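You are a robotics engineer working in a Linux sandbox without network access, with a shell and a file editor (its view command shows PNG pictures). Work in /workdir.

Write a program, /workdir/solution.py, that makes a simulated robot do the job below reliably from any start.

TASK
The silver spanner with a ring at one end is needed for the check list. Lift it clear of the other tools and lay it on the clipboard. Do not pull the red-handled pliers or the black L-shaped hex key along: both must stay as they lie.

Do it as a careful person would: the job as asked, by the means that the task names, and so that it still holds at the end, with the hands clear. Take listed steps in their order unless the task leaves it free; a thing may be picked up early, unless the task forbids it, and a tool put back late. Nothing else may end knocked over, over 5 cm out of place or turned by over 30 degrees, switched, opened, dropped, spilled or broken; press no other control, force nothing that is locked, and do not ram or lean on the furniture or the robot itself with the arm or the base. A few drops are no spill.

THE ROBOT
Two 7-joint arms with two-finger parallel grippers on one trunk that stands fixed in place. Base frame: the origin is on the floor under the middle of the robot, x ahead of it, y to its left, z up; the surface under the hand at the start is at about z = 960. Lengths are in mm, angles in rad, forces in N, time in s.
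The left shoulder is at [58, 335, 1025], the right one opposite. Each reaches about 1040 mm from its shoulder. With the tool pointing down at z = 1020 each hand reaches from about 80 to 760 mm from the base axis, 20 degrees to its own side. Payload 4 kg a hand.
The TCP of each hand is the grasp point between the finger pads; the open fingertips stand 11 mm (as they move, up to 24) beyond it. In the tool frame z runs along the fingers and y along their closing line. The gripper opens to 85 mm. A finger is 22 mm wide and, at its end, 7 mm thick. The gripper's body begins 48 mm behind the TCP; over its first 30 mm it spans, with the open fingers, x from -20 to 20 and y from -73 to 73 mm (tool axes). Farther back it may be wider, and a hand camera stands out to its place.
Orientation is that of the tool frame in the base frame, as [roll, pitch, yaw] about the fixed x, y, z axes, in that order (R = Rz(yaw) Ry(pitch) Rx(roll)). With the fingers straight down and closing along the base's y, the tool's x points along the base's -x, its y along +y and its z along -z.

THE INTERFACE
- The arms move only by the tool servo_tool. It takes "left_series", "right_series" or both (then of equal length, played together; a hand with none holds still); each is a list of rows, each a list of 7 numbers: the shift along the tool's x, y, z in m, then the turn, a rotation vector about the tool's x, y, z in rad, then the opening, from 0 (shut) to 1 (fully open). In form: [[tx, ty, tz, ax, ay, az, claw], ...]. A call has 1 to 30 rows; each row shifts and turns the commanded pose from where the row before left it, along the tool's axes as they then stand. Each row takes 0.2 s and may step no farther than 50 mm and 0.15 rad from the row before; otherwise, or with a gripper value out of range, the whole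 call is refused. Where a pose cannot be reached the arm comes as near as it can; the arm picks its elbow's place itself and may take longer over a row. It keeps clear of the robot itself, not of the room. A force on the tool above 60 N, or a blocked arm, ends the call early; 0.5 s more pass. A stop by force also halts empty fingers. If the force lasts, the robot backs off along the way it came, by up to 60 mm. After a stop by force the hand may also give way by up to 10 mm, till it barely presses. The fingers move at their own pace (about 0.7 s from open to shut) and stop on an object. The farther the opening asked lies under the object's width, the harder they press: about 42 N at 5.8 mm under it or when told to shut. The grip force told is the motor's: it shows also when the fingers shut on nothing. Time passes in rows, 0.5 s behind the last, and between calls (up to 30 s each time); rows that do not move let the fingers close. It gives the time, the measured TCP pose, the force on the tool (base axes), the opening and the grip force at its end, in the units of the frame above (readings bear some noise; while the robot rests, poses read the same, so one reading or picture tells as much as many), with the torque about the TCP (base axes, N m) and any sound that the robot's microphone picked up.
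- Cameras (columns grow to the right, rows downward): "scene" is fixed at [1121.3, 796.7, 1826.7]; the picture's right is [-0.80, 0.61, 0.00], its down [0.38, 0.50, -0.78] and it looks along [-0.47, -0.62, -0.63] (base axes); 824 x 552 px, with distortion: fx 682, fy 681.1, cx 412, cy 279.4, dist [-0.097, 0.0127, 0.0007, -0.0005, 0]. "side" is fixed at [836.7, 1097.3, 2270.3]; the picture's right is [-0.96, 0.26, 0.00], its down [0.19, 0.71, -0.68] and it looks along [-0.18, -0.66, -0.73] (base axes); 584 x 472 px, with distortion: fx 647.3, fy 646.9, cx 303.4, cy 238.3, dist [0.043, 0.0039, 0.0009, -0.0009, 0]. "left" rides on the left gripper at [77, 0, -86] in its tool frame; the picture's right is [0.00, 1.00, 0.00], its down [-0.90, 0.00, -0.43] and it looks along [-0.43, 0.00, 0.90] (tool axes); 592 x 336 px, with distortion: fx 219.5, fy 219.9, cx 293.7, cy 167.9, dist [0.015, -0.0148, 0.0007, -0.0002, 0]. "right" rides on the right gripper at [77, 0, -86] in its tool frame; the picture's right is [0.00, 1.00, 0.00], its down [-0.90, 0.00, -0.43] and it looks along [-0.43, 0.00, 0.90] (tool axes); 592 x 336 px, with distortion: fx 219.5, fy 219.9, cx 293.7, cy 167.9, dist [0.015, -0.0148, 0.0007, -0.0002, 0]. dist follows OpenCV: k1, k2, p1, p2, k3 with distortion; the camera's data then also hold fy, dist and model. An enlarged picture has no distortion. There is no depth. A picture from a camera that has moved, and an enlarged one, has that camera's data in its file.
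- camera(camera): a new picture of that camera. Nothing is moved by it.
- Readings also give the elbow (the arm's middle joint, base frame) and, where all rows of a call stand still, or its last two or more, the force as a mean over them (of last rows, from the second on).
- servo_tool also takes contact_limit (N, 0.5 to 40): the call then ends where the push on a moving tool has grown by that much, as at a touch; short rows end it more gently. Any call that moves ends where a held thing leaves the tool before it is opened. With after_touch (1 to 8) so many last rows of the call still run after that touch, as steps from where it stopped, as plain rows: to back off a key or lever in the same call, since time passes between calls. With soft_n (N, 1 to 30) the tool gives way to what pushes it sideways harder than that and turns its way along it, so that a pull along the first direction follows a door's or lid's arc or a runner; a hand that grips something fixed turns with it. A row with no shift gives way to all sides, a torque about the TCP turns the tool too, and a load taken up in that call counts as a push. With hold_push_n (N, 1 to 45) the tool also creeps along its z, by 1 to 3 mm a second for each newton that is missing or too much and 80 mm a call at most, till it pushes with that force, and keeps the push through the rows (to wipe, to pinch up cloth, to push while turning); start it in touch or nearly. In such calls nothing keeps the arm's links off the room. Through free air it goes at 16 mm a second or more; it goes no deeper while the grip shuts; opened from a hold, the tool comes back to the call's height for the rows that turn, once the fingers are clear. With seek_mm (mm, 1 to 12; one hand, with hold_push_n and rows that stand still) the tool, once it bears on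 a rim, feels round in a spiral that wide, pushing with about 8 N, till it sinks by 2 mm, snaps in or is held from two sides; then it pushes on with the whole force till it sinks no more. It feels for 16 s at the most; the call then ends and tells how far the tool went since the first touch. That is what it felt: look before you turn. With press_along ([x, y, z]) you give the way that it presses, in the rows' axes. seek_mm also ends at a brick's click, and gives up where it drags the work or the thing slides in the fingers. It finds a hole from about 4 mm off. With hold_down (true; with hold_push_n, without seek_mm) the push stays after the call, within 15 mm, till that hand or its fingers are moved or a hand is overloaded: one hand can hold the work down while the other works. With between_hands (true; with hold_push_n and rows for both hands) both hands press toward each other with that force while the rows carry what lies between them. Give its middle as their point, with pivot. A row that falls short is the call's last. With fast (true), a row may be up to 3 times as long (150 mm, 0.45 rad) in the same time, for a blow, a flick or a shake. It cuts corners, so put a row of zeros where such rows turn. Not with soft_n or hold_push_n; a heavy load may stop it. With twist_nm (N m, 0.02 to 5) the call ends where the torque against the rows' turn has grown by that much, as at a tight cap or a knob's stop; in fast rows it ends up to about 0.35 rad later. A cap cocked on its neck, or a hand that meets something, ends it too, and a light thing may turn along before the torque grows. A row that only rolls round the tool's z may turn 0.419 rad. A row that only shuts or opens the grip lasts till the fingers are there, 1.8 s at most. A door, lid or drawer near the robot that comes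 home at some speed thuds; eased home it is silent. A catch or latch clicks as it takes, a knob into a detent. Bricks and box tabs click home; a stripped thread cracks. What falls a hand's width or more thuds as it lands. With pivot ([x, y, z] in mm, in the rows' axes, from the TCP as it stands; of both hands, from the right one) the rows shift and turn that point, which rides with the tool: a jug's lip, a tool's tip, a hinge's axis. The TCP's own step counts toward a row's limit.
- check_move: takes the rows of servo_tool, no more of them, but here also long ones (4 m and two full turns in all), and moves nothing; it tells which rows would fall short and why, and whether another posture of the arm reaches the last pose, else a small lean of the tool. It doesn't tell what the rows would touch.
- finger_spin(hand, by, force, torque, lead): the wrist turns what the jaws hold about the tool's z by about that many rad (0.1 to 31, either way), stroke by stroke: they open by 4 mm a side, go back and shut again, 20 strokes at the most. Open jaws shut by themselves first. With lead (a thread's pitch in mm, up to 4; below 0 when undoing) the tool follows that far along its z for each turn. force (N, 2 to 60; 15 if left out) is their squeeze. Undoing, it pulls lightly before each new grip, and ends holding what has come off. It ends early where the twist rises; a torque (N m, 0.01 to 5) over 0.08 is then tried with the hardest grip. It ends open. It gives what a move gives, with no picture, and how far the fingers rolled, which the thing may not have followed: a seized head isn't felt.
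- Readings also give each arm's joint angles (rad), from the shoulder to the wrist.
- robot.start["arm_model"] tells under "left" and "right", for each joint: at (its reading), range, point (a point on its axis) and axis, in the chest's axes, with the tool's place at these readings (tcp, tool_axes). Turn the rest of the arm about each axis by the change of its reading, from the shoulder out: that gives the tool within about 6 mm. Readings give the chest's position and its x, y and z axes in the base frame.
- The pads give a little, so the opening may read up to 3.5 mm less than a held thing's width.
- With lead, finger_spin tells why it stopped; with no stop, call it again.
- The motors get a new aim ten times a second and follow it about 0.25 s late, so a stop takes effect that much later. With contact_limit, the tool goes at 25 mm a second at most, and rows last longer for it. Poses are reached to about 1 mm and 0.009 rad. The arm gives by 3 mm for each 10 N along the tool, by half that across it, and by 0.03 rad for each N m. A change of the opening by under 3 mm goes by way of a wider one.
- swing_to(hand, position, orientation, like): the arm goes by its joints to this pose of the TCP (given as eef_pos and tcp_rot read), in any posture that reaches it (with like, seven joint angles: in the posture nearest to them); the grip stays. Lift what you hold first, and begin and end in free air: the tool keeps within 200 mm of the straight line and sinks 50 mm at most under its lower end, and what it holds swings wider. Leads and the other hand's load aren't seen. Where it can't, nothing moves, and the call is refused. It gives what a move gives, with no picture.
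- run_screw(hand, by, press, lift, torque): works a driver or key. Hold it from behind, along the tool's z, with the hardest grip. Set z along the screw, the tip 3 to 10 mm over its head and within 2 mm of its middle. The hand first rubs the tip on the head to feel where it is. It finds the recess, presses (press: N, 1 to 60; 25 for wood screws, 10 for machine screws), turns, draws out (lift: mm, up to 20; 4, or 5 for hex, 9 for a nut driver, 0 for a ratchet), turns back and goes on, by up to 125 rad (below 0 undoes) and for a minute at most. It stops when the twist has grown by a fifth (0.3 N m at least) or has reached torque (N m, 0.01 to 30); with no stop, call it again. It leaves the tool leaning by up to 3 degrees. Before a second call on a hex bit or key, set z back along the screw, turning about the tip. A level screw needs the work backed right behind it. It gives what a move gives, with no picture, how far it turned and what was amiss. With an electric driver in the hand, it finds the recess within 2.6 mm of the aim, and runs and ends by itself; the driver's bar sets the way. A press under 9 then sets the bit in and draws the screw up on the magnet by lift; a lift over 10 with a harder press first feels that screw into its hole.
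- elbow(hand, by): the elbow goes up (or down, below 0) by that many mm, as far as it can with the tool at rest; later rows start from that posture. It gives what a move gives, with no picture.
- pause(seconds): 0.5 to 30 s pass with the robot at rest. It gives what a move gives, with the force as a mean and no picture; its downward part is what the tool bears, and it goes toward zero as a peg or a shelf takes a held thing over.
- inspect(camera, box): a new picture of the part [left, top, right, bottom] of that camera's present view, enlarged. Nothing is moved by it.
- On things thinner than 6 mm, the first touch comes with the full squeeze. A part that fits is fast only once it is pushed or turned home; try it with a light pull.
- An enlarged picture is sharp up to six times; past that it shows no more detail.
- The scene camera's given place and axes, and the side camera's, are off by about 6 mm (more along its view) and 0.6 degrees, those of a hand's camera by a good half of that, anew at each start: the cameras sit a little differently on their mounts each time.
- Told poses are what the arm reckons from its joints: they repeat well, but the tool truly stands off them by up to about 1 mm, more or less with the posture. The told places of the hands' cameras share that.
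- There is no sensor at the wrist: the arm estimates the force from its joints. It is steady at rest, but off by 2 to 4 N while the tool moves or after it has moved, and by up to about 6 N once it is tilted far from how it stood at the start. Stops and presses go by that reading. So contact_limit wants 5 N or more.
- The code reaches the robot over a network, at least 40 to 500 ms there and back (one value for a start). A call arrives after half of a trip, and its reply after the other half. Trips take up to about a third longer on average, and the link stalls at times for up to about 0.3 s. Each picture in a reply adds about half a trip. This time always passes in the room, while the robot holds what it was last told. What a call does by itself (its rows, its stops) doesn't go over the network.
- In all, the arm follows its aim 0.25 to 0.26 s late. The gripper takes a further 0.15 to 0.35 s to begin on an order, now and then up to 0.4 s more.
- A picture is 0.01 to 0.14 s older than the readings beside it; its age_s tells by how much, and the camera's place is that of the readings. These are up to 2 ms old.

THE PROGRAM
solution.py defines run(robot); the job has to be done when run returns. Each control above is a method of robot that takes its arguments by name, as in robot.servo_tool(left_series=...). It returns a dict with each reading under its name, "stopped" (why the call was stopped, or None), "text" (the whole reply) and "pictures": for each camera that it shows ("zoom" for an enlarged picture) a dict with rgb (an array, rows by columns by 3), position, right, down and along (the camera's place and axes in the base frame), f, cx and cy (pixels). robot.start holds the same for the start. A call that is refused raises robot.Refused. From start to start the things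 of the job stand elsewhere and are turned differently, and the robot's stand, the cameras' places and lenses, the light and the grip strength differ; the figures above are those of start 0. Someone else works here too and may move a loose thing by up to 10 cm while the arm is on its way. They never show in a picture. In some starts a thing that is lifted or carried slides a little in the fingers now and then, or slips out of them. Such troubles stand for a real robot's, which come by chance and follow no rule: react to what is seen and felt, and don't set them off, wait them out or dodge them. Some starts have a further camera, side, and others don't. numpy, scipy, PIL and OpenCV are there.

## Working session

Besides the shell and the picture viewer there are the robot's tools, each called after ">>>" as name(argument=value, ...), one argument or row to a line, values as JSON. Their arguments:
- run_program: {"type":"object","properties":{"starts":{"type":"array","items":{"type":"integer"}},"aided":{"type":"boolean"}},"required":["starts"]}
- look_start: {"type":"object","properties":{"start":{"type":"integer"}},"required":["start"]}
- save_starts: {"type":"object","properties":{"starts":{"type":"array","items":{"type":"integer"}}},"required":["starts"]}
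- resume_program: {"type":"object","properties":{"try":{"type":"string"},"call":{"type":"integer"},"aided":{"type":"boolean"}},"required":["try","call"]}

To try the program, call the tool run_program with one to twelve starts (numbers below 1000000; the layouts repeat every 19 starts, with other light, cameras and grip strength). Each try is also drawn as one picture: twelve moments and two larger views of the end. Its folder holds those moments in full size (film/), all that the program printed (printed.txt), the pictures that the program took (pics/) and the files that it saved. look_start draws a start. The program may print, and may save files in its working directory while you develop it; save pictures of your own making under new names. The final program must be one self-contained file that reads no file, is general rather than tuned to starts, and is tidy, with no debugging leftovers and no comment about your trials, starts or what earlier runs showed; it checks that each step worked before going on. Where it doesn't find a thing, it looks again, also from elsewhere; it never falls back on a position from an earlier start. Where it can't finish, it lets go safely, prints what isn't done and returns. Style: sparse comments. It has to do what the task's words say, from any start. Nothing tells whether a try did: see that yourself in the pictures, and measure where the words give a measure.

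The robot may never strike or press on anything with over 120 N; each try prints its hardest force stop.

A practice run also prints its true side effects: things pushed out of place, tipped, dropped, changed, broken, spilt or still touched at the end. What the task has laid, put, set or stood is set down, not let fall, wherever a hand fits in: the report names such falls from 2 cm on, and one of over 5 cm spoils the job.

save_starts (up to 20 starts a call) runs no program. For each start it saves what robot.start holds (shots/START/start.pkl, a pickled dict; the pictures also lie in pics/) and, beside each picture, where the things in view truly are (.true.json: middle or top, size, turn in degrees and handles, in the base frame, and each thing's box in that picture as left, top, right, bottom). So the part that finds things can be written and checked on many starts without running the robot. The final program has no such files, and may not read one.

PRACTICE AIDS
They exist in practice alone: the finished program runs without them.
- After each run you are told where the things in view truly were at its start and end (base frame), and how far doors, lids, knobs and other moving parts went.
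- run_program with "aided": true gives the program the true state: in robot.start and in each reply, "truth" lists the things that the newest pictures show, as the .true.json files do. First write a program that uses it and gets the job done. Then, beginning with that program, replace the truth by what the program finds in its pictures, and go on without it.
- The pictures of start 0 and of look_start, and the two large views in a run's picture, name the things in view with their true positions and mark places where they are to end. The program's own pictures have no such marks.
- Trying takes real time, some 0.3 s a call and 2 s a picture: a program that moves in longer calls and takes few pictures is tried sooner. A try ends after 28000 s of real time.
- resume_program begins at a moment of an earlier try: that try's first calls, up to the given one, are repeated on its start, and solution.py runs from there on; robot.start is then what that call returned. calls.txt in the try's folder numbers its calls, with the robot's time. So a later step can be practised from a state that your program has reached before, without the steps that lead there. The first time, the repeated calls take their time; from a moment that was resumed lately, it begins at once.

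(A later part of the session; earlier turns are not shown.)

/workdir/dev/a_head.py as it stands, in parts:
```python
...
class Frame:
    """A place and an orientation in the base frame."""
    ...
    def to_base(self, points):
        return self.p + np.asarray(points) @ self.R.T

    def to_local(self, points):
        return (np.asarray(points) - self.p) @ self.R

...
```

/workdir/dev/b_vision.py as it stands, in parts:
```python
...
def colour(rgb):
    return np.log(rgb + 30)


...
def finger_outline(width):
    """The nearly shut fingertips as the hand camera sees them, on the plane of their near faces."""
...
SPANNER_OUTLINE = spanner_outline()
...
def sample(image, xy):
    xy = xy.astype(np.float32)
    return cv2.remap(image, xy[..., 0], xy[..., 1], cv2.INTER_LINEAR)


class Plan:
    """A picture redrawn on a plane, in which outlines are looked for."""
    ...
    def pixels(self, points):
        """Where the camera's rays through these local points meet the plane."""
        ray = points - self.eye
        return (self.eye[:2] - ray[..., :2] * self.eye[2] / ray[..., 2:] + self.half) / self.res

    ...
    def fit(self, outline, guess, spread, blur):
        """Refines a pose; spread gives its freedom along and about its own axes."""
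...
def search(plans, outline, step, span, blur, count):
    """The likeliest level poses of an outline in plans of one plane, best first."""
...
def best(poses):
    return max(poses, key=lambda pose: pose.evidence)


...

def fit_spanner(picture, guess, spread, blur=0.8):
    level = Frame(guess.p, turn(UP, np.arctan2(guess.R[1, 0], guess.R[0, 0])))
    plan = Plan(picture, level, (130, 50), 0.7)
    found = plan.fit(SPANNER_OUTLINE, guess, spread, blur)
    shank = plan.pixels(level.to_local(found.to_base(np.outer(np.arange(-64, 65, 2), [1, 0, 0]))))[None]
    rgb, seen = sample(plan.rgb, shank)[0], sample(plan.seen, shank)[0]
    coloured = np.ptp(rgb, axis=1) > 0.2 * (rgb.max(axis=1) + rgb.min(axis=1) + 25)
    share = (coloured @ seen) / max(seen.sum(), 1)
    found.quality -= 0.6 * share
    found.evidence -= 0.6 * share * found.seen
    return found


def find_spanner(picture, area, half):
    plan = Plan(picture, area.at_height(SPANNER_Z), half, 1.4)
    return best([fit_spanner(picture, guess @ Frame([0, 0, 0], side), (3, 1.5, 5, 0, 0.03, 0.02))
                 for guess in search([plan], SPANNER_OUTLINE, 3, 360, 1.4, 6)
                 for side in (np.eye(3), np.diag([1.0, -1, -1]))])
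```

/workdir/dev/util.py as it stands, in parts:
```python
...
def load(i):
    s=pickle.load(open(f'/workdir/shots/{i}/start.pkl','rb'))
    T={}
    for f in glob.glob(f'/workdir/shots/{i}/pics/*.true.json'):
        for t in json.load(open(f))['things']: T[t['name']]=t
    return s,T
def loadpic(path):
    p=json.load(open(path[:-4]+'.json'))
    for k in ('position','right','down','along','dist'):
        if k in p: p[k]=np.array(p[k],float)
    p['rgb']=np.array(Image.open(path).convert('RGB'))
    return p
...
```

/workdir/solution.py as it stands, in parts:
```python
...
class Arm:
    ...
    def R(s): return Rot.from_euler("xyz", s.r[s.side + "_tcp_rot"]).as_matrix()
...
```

View /tmp/m.png

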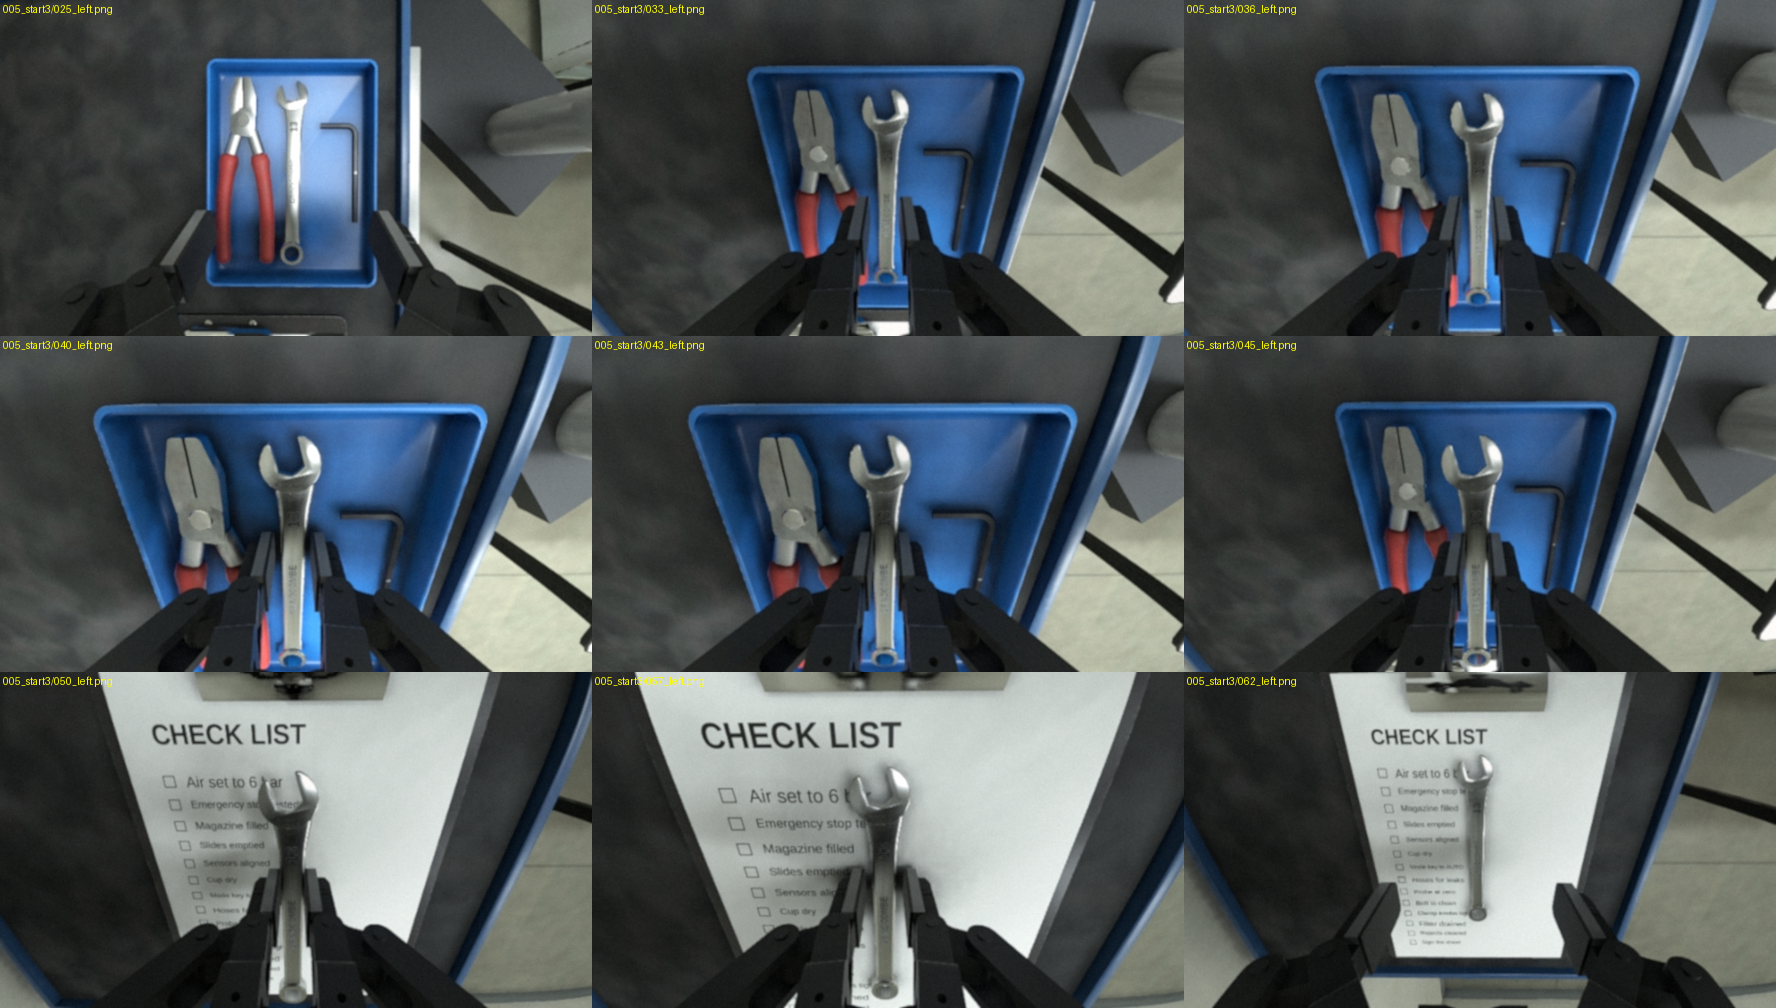

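```bash
cd /workdir/dev; cat > lay.py <<'E'
from util import *
for i in range(19):
    s,T=load(i)
    d=T.get('top tool cabinet drawer')
    c=np.array({4:(751,-114),5:(677,242),7:(642.5,142),14:(642.5,142),12:(607,177),17:(607,177)}.get(i%19,(607,106.5)))
    a=np.radians(135 if i==4 else 45); u=np.array([np.cos(a),np.sin(a)]); v=np.array([-u[1],u[0]])
    f=lambda t:np.round([(np.array(t['centre'][:2])-c)@u,(np.array(t['centre'][:2])-c)@v])
    sp,cb=T['spanner'],T['clipboard']
    L=np.array(s['left_eef_pos']);R=np.array(s['right_eef_pos'])
    print(i,'sp',sp['centre'][:2],f(sp),sp['yaw'],'cb',cb['centre'][:2],f(cb),cb['yaw'],'L',f({'centre':L}),round(L[2]),'R',f({'centre':R}),round(R[2]), np.round(s['left_joint angles'],1), np.round(s['right_joint angles'],1))
print(s['arm_model']['left'])
print([k for k in s])
E
python3 lay.py
```

```text
0 sp [473.0, 22.0] [-155.   35.] -135.0 cb [675.0, 154.0] [ 82. -14.] -133.0 L [-63. 228.] 1141 R [-287.   47.] 1140 [-0.4  0.2 -0.8  1.4  0.1  1.6  2.7] [ 0.7  0.2 -0.   1.3  0.   1.6  2.4]
1 sp [465.0, 30.0] [-155.   46.] -135.0 cb [668.0, 240.0] [138.  51.] -139.0 L [-50. 282.] 1197 R [-282.   50.] 1141 [ 0.2  0.  -0.   1.3  0.   1.8  3. ] [ 0.7  0.2 -0.1  1.3  0.   1.6  2.4]
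2 sp [487.0, 8.0] [-155.   15.] -135.0 cb [734.0, 235.0] [181.   1.] 33.0 L [-52. 276.] 1207 R [-299.   39.] 1141 [ 0.   0.  -0.2  1.3  0.   1.8  2.9] [0.7 0.2 0.  1.3 0.  1.6 2.5]
3 sp [411.0, 84.0] [-155.  123.] -135.0 cb [665.0, 254.0] [145.  63.] 135.0 L [-49. 294.] 1178 R [-250.   77.] 1178 [-1.8 -0.4 -1.3  1.4 -0.4  1.8 -2.7] [ 0.8  0.3  0.   1.  -0.   1.8  2.4]
4 sp [768.0, -293.0] [-139.  115.] -45.0 cb [642.0, 37.0] [184. -30.] -40.0 L [393. 144.] 1140 R [246. 363.] 1239 [ 0.8  0.2  0.1  1.3 -0.   1.6  2.5] [ 0.7 -0.   0.2  1.3  0.   1.9  2.7]
5 sp [457.0, 160.0] [-214.   98.] -135.0 cb [733.0, 316.0] [92. 13.] 6.0 L [-191.  327.] 1234 R [-575. -132.] 1129 [ 1.5 -0.4  0.9  1.4  0.3  2.   2.7] [ 0.2 -0.  -0.   1.6  0.   1.6  2.9]
6 sp [376.0, 8.0] [-233.   94.] -135.0 cb [653.0, 182.0] [86. 21.] -35.0 L [-63. 227.] 1141 R [-276.   55.] 1174 [-0.1  0.1 -0.4  1.4  0.1  1.6  2.8] [ 0.7  0.3 -0.   1.1  0.   1.7  2.4]
7 sp [428.0, 61.0] [-209.   94.] -135.0 cb [671.0, 272.0] [112.  72.] 140.0 L [-97. 307.] 1199 R [-342.   44.] 1141 [ 0.4 -0.   0.3  1.4  0.   1.8  3. ] [ 0.7  0.2 -0.   1.3  0.   1.6  2.4]
8 sp [403.0, 92.0] [-155.  134.] -135.0 cb [658.0, 226.0] [121.  48.] -128.0 L [-129.  340.] 1256 R [-256.   71.] 1140 [ 1.2 -0.2  0.6  1.3  0.1  2.   2.6] [ 0.8  0.3 -0.   1.2  0.   1.6  2.4]
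9 sp [397.0, 98.0] [-155.  142.] -135.0 cb [670.0, 193.0] [106.  17.] 33.0 L [-132.  304.] 1247 R [-279.   53.] 1140 [ 1.4 -0.2  0.8  1.3  0.1  1.9  2.6] [ 0.7  0.2  0.   1.3 -0.   1.6  2.4]
10 sp [494.0, 1.0] [-155.    5.] -135.0 cb [695.0, 209.0] [135.  10.] -164.0 L [-56. 250.] 1141 R [-299.   39.] 1184 [ 2.2 -0.5  1.3  1.5  0.5  1.8  2.3] [ 0.7  0.2  0.   1.2 -0.   1.8  2.5]
11 sp [491.0, 4.0] [-155.   10.] -135.0 cb [750.0, 206.0] [171. -31.] -122.0 L [-62. 228.] 1141 R [-312.   30.] 1141 [-0.3  0.2 -0.7  1.4  0.1  1.6  2.7] [ 0.6  0.2 -0.1  1.4  0.   1.6  2.5]
12 sp [399.0, 166.0] [-155.  139.] -135.0 cb [673.0, 347.0] [167.  74.] 135.0 L [ 66. 398.] 1140 R [-290.   36.] 1142 [-0.2  0.1  0.4  1.5 -0.   1.6 -2.6] [ 0.8  0.3 -0.   1.1  0.   1.7  2.3]
13 sp [486.0, 8.0] [-155.   16.] -135.0 cb [654.0, 207.0] [104.  38.] 40.0 L [-50. 285.] 1177 R [-304.   36.] 1191 [ 0.1  0.  -0.1  1.4  0.   1.7  3. ] [ 0.6  0.2 -0.1  1.2  0.   1.8  2.5]
14 sp [416.0, 49.0] [-226.   94.] -135.0 cb [705.0, 183.0] [ 73. -15.] -116.0 L [-109.  239.] 1173 R [-361.   32.] 1142 [-0.1  0.1 -0.5  1.3  0.1  1.7  2.8] [ 0.6  0.2 -0.1  1.4  0.   1.6  2.5]
15 sp [389.0, 21.0] [-215.   94.] -135.0 cb [673.0, 211.0] [121.  27.] 169.0 L [-55. 257.] 1193 R [-477. -147.] 983 [-0.1  0.1 -0.4  1.3  0.   1.8  2.9] [ 1.9 -0.5  1.5  2.   0.5  1.2  2.5]
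16 sp [485.0, 10.0] [-155.   18.] -135.0 cb [670.0, 249.0] [145.  56.] -140.0 L [-50. 286.] 1165 R [-267.   62.] 1141 [ 0.   0.  -0.2  1.5  0.   1.7  3. ] [0.7 0.3 0.  1.2 0.  1.6 2.4]
17 sp [401.0, 165.0] [-154.  137.] -135.0 cb [734.0, 263.0] [151. -29.] -141.0 L [ 20. 325.] 1141 R [-276.   52.] 1222 [ 1.   0.3  1.7  1.5 -0.3  1.7 -2.5] [ 0.9  0.4  0.1  0.7 -0.   2.   2.3]
18 sp [376.0, 8.0] [-233.   94.] -135.0 cb [689.0, 232.0] [147.  31.] 135.0 L [-52. 271.] 1141 R [-291.   44.] 1141 [ 2.  -0.4  1.3  1.6  0.4  1.7  2.5] [ 0.7  0.2 -0.   1.3  0.   1.6  2.4]
{'at': [2.03785, -0.38537, 1.34303, 1.55614, 0.37664, 1.66993, 2.46772], 'range': [[-3.05433, 3.05433], [-2.19911, 2.19911], [-3.05433, 3.05433], [0.03491, 2.53073], [-3.05433, 3.05433], [-2.04204, 2.04204], [-3.05433, 3.05433]], 'point': [[60.0, 330.0, -128.4], [64.8, 327.6, 0.0], [106.1, 395.3, 195.0], [137.8, 461.4, 392.2], [296.1, 327.6, 415.1], [378.4, 261.7, 425.5], [378.2, 261.6, 258.1]], 'axis': [[0.0, 0.0, -1.0], [0.8929, -0.4502, 0.0], [0.1692, 0.3356, 0.9267], [0.6081, 0.7044, -0.3661], [0.778, -0.6205, 0.0984], [0.6236, 0.7818, -0.0001], [-0.0005, 0.0002, -1.0]], 'slides': [False, False, False, False, False, False, False], 'tcp': [378.1, 261.7, 116.0], 'tool_axes': [[-1.0, -0.0005, 0.0005], [-0.0005, 1.0, 0.0002], [-0.0005, 0.0002, -1.0]]}
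['stopped', 'text', 't', 'left_eef_pos', 'left_tcp_rot', 'left_force', 'left_moment', 'left_width', 'left_finger_force', 'left_joint angles', 'left_elbow', 'right_eef_pos', 'right_tcp_rot', 'right_force', 'right_moment', 'right_width', 'right_finger_force', 'right_joint angles', 'right_elbow', 'chest position', 'chest axes', 'pictures', 'arm_model']
```

```bash
cd /workdir/dev; cat > t2.py <<'E'
import sys,time
from util import loadpic
import json
exec(open('a_head.py').read()+open('b_vision.py').read())
def hp(path,width):
    p=loadpic(path)
    M=np.column_stack([p['right'],p['down'],p['along']])
    a=np.arctan2(0.43,0.9)
    C=np.array([[0,1,0],[-np.cos(a),0,-np.sin(a)],[-np.sin(a),0,np.cos(a)]]).T
    R=Rot.from_matrix(M@C.T).as_matrix()
    p['tool']=Frame(p['position']-R@[77,0,-86],R); p['width']=width
    return p
def finger_offset(picture):
    face=picture['tool']@Frame([11,0,0],np.array([[0,0,1.],[1,0,0],[0,1,0]]))
    plan=Plan(picture,face,(36,28),0.25,mask_gripper=False)
    f=plan.fit(finger_outline(picture['width']),face,(3,3,0,0,0,0),0.7)
    return face.to_local(f.p),f.quality,plan,f
if __name__=='__main__':
  ims=[]
  for n,w in (('013',20.3),('033',17.7),('036',17.7),('040',21.7),('043',14.8),('050',14.8),('057',22.4)):
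    p=hp(f'../runs/005_start3/pics/{n}_left.png',w)
    o,q,plan,f=finger_offset(p); print(n,np.round(o,2),round(q,2))
    im=cv2.resize(np.clip(plan.rgb*1.5,0,255).astype(np.uint8),None,fx=2,fy=2)
    for xy in plan.pixels(plan.frame.to_local(f.to_base(finger_outline(w).points))): cv2.circle(im,(int(xy[0]*2),int(xy[1]*2)),1,(255,255,0),-1)
    ims.append(im)
  cv2.imwrite('/tmp/m.png',np.vstack([np.hstack(ims[:3]),np.hstack(ims[3:6])])[...,::-1])
E
python3 t2.py; ls ../runs/002_start0/pics | grep png | tr '\n' ' '; cat ../runs/005_start3/pics/013_left.json
```

```text
013 [-0.9  -0.64  0.  ] 0.81
033 [-1.1 -0.7 -0. ] 0.78
036 [-1.35 -0.56 -0.  ] 0.59
040 [-2.77  6.6   0.  ] 0.35
043 [-1.24  5.97 -0.  ] 0.39
050 [-1.6  -0.61  0.  ] 0.36
057 [-8.45 -3.73  0.  ] 0.35
000_left.png 000_right.png 000_scene.png 000_side.png 003_left.png 004_zoom.png 006_scene.png 009_left.png 010_zoom.png 013_left.png 015_left.png 016_zoom.png 017_scene.png 020_left.png 023_left.png 024_scene.png 026_left.png 027_scene.png 033_left.png 038_left.png 039_scene.png {"position": [616.6, 234.1, 1126.2], "right": [-0.7076, 0.7066, -0.0052], "down": [0.6351, 0.639, 0.4341], "along": [0.31, 0.3038, -0.9009], "f": 219.5, "cx": 293.7, "cy": 167.9, "fy": 219.9, "dist": [0.015, -0.0148, 0.0007, -0.0002, 0], "model": "radial", "age_s": 0.025}
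```

View /tmp/m.png

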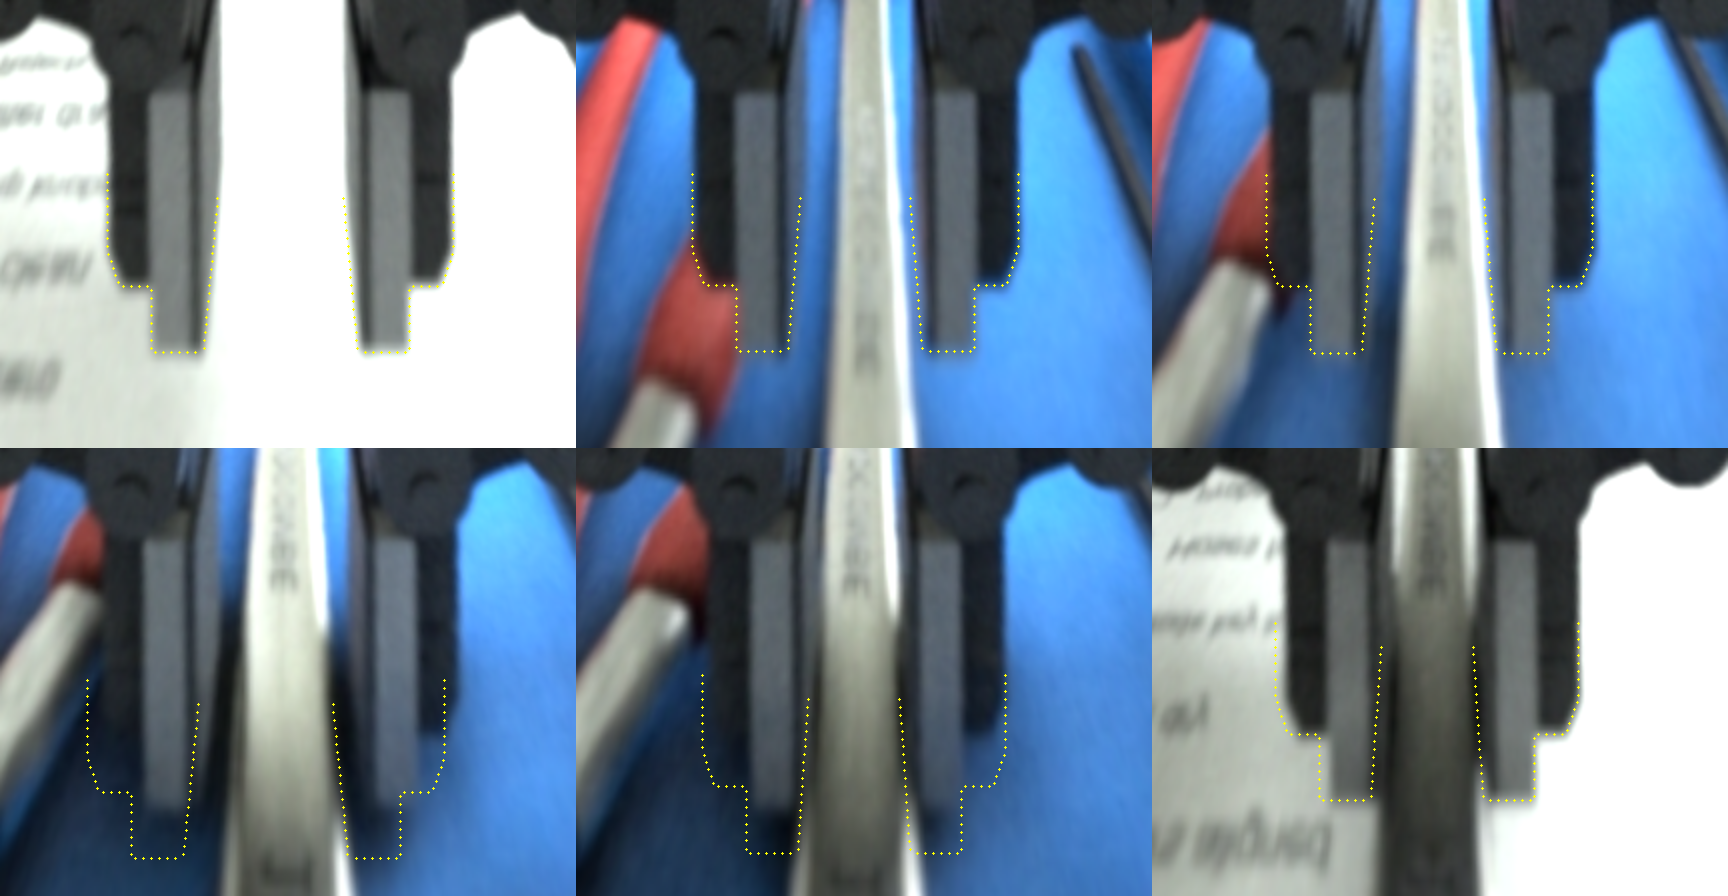

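```bash
cd /workdir/dev; cat > a_head.py <<'E'
"""Lifts the ring spanner out of the tool tray and lays it on the clipboard."""
from itertools import product

import cv2
import numpy as np
from scipy import fft
from scipy.spatial.transform import Rotation as Rot

UP = np.array([0.0, 0.0, 1.0])

# Furniture and things, in mm. The cabinet's frame has x along its top and y toward its front.
TABLE = 960.0
MAT = np.array([660.0, 440.0])
SHELF_EDGE, SHELF_HEIGHT, WALL = -7.0, 375.0, -250.0
SHEET = np.array([210.0, 297.0])
FLOOR = TABLE + 3.5  # top of the tray's floor, and of the sheet
SPANNER_Z = FLOOR + 5
SPANNER_HALF = 87.0
SHANK = np.array([[-67, 7.5], [-57, 6.2], [-37, 6.0], [3, 6.5], [33, 7.0], [48, 7.4], [60, 9.4]])

# Hand, in mm. The fingers end in half discs, whose middle lies NOSE beyond the TCP.
NOSE, TIP_RADIUS, FULL_OPEN = 13.0, 11.0, 85.0
CAMERA = np.array([77.0, 0.0, -86.0 - NOSE])
CAMERA_TILT = 0.44
ARM_RADIUS, ARM_MARGIN = 58.0, 13.0
LIFT = 40.0
TOUCH = 6.0  # N


class GiveUp(Exception):
    """The job can't be finished."""


class Retry(Exception):
    """This attempt has failed; a new one may work."""


def unit(v):
    return v / np.linalg.norm(v, axis=-1, keepdims=True)


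def turn(axis, angle):
    return Rot.from_rotvec(np.asarray(axis) * angle).as_matrix()


def heading(v):
    return np.arctan2(v[..., 1], v[..., 0])


def wrap(angle):
    return (angle + np.pi) % (2 * np.pi) - np.pi


class Frame:
    """A place and an orientation in the base frame."""

    def __init__(self, p, R=np.eye(3)):
        self.p, self.R = np.array(p, float), R

    def to_base(self, points):
        return self.p + np.asarray(points) @ self.R.T

    def to_local(self, points):
        return (np.asarray(points) - self.p) @ self.R

    def __matmul__(self, other):
        return Frame(self.to_base(other.p), self.R @ other.R)

    def inverse(self):
        return Frame(-self.p @ self.R, self.R.T)

    def at_height(self, z):
        return Frame([self.p[0], self.p[1], z], self.R)

    def levelled(self):
        return Frame(self.p, turn(UP, heading(self.R[:, 0])))

E
python3 - <<'E'
s=open('b_vision.py').read()
old=s[s.index("def fit_spanner"):]
new='''def fit_spanner(picture, guess, spread, blur=0.8):
    level = guess.levelled()
    plan = Plan(picture, level, (130, 50), 0.7)
    found = plan.fit(SPANNER_OUTLINE, guess, spread, blur)
    shank = plan.pixels(level.to_local(found.to_base(np.outer(np.arange(-64, 65, 2), [1, 0, 0]))))[None]
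    rgb, seen = sample(plan.rgb, shank)[0], sample(plan.seen, shank)[0]
    coloured = np.ptp(rgb, axis=1) > 0.2 * (rgb.max(axis=1) + rgb.min(axis=1) + 25)
    share = (coloured @ seen) / max(seen.sum(), 1)
    found.quality -= 0.6 * share
    found.evidence -= 0.6 * share * found.seen
    return found


def find_spanner(picture, area, half):
    plan = Plan(picture, area.at_height(SPANNER_Z), half, 1.4)
    flat = best([fit_spanner(picture, guess @ Frame([0, 0, 0], side), (3, 1.5, 5, 0, 0.03, 0.02))
                 for guess in search([plan], SPANNER_OUTLINE, 3, 360, 1.4, 6)
                 for side in (np.eye(3), np.diag([1.0, -1, -1]))])
    propped = fit_spanner(picture, flat, (5, 2, 10, 0, 0.1, 0.02))
    return propped if propped.evidence > flat.evidence + 0.03 else flat


def grip_places(picture, spanner):
    """Places along the shank, those with the fewest edges beside them first."""
    plan = Plan(picture, spanner.levelled(), (80, 32), 1)
    dy, dx = np.gradient(cv2.GaussianBlur(colour(plan.rgb), (0, 0), 0.8), axis=(0, 1))
    clutter = np.clip(np.hypot(dx, dy).max(axis=-1) / 0.08 - 0.4, 0, 1)
    x, y = np.arange(-80, 80), np.abs(np.arange(-32, 32))[:, None]
    beside = (y > np.interp(x, *SHANK.T) + 4) * np.clip((29 - y) / 11, 0, 1)
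    finger = np.clip((16 - np.abs(np.arange(-16, 17))) / 8, 0, 1)
    cost = np.convolve((clutter * beside).sum(axis=0), finger / finger.sum(), "same") + (x / 45) ** 2
    return [float(x[i]) for i in np.argsort(cost) if -45 <= x[i] <= 38]


def camera_error(picture):
    """How far the hand camera sits off its told place along the closing line, or None if that can't be seen."""
    face = picture["tool"] @ Frame([11, 0, 0], np.roll(np.eye(3), 1, axis=0))
    plan = Plan(picture, face, (36, 28), 0.25, mask_gripper=False)
    found = plan.fit(finger_outline(picture["width"]), face, (3, 3, 0, 0, 0, 0), 0.7)
    return -face.to_local(found.p)[0] if found.quality > 0.55 else None

'''
open('b_vision.py','w').write(s.replace(old,new))
E
cat > t3.py <<'E'
from t2 import *
exec(open('a_head.py').read()+open('b_vision.py').read())
for run,n,w,c in (('005_start3','025',84.7,(411,84)),('005_start3','062',84.7,(665,254)),('002_start0','003',85,(473,22)),('002_start0','009',85,(473,22)),('002_start0','038',85,(675,154))):
    p=hp(f'../runs/{run}/pics/{n}_left.png',w)
    t=time.time(); f=find_spanner(p,Frame([*c,0]),(190,190))
    print(n,np.round(f.p,1),np.round(np.degrees(heading(f.R[:,0])),1),np.round(f.R[2],2),'q %.2f e %.2f'%(f.quality,f.evidence),grip_places(p,f)[:12],round(time.time()-t,1))
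for n,w in (('013',20.3),('033',17.7),('036',17.7)): print(camera_error(hp(f'../runs/005_start3/pics/{n}_left.png',w)))
E
python3 t3.py
```

```text
025 [412.2  87.2 968.9] -135.6 [0.01 0.   1.  ] q 0.70 e 0.50 [30.0, 31.0, 29.0, 32.0, 28.0, 33.0, 27.0, 34.0, 26.0, 35.0, 25.0, 36.0] 0.7
062 [670.2 255.1 970.2] -134.2 [ 0.01 -0.    1.  ] q 0.62 e 0.42 [1.0, 0.0, 2.0, -1.0, -2.0, 3.0, -3.0, -4.0, 4.0, -5.0, -6.0, 5.0] 0.7
003 [471.3  27.4 969. ] -135.8 [0.01 0.   1.  ] q 0.79 e 0.57 [30.0, 31.0, 29.0, 32.0, 28.0, 33.0, 27.0, 34.0, 26.0, 35.0, 25.0, 36.0] 0.7
009 [470.6  27.5 970.5] -135.8 [-0. -0.  1.] q 0.87 e 0.67 [32.0, 33.0, 31.0, 34.0, 30.0, 35.0, 29.0, 36.0, 28.0, 37.0, 38.0, 27.0] 0.7
038 [744.   66.9 969.7] 51.4 [ 0.  0. -1.] q 0.37 e 0.17 [-45.0, -44.0, -43.0, -42.0, -41.0, -40.0, -39.0, -38.0, -37.0, 17.0, 18.0, 16.0] 0.8
0.9001351849303416
1.0985265188064715
1.348144200527598
```

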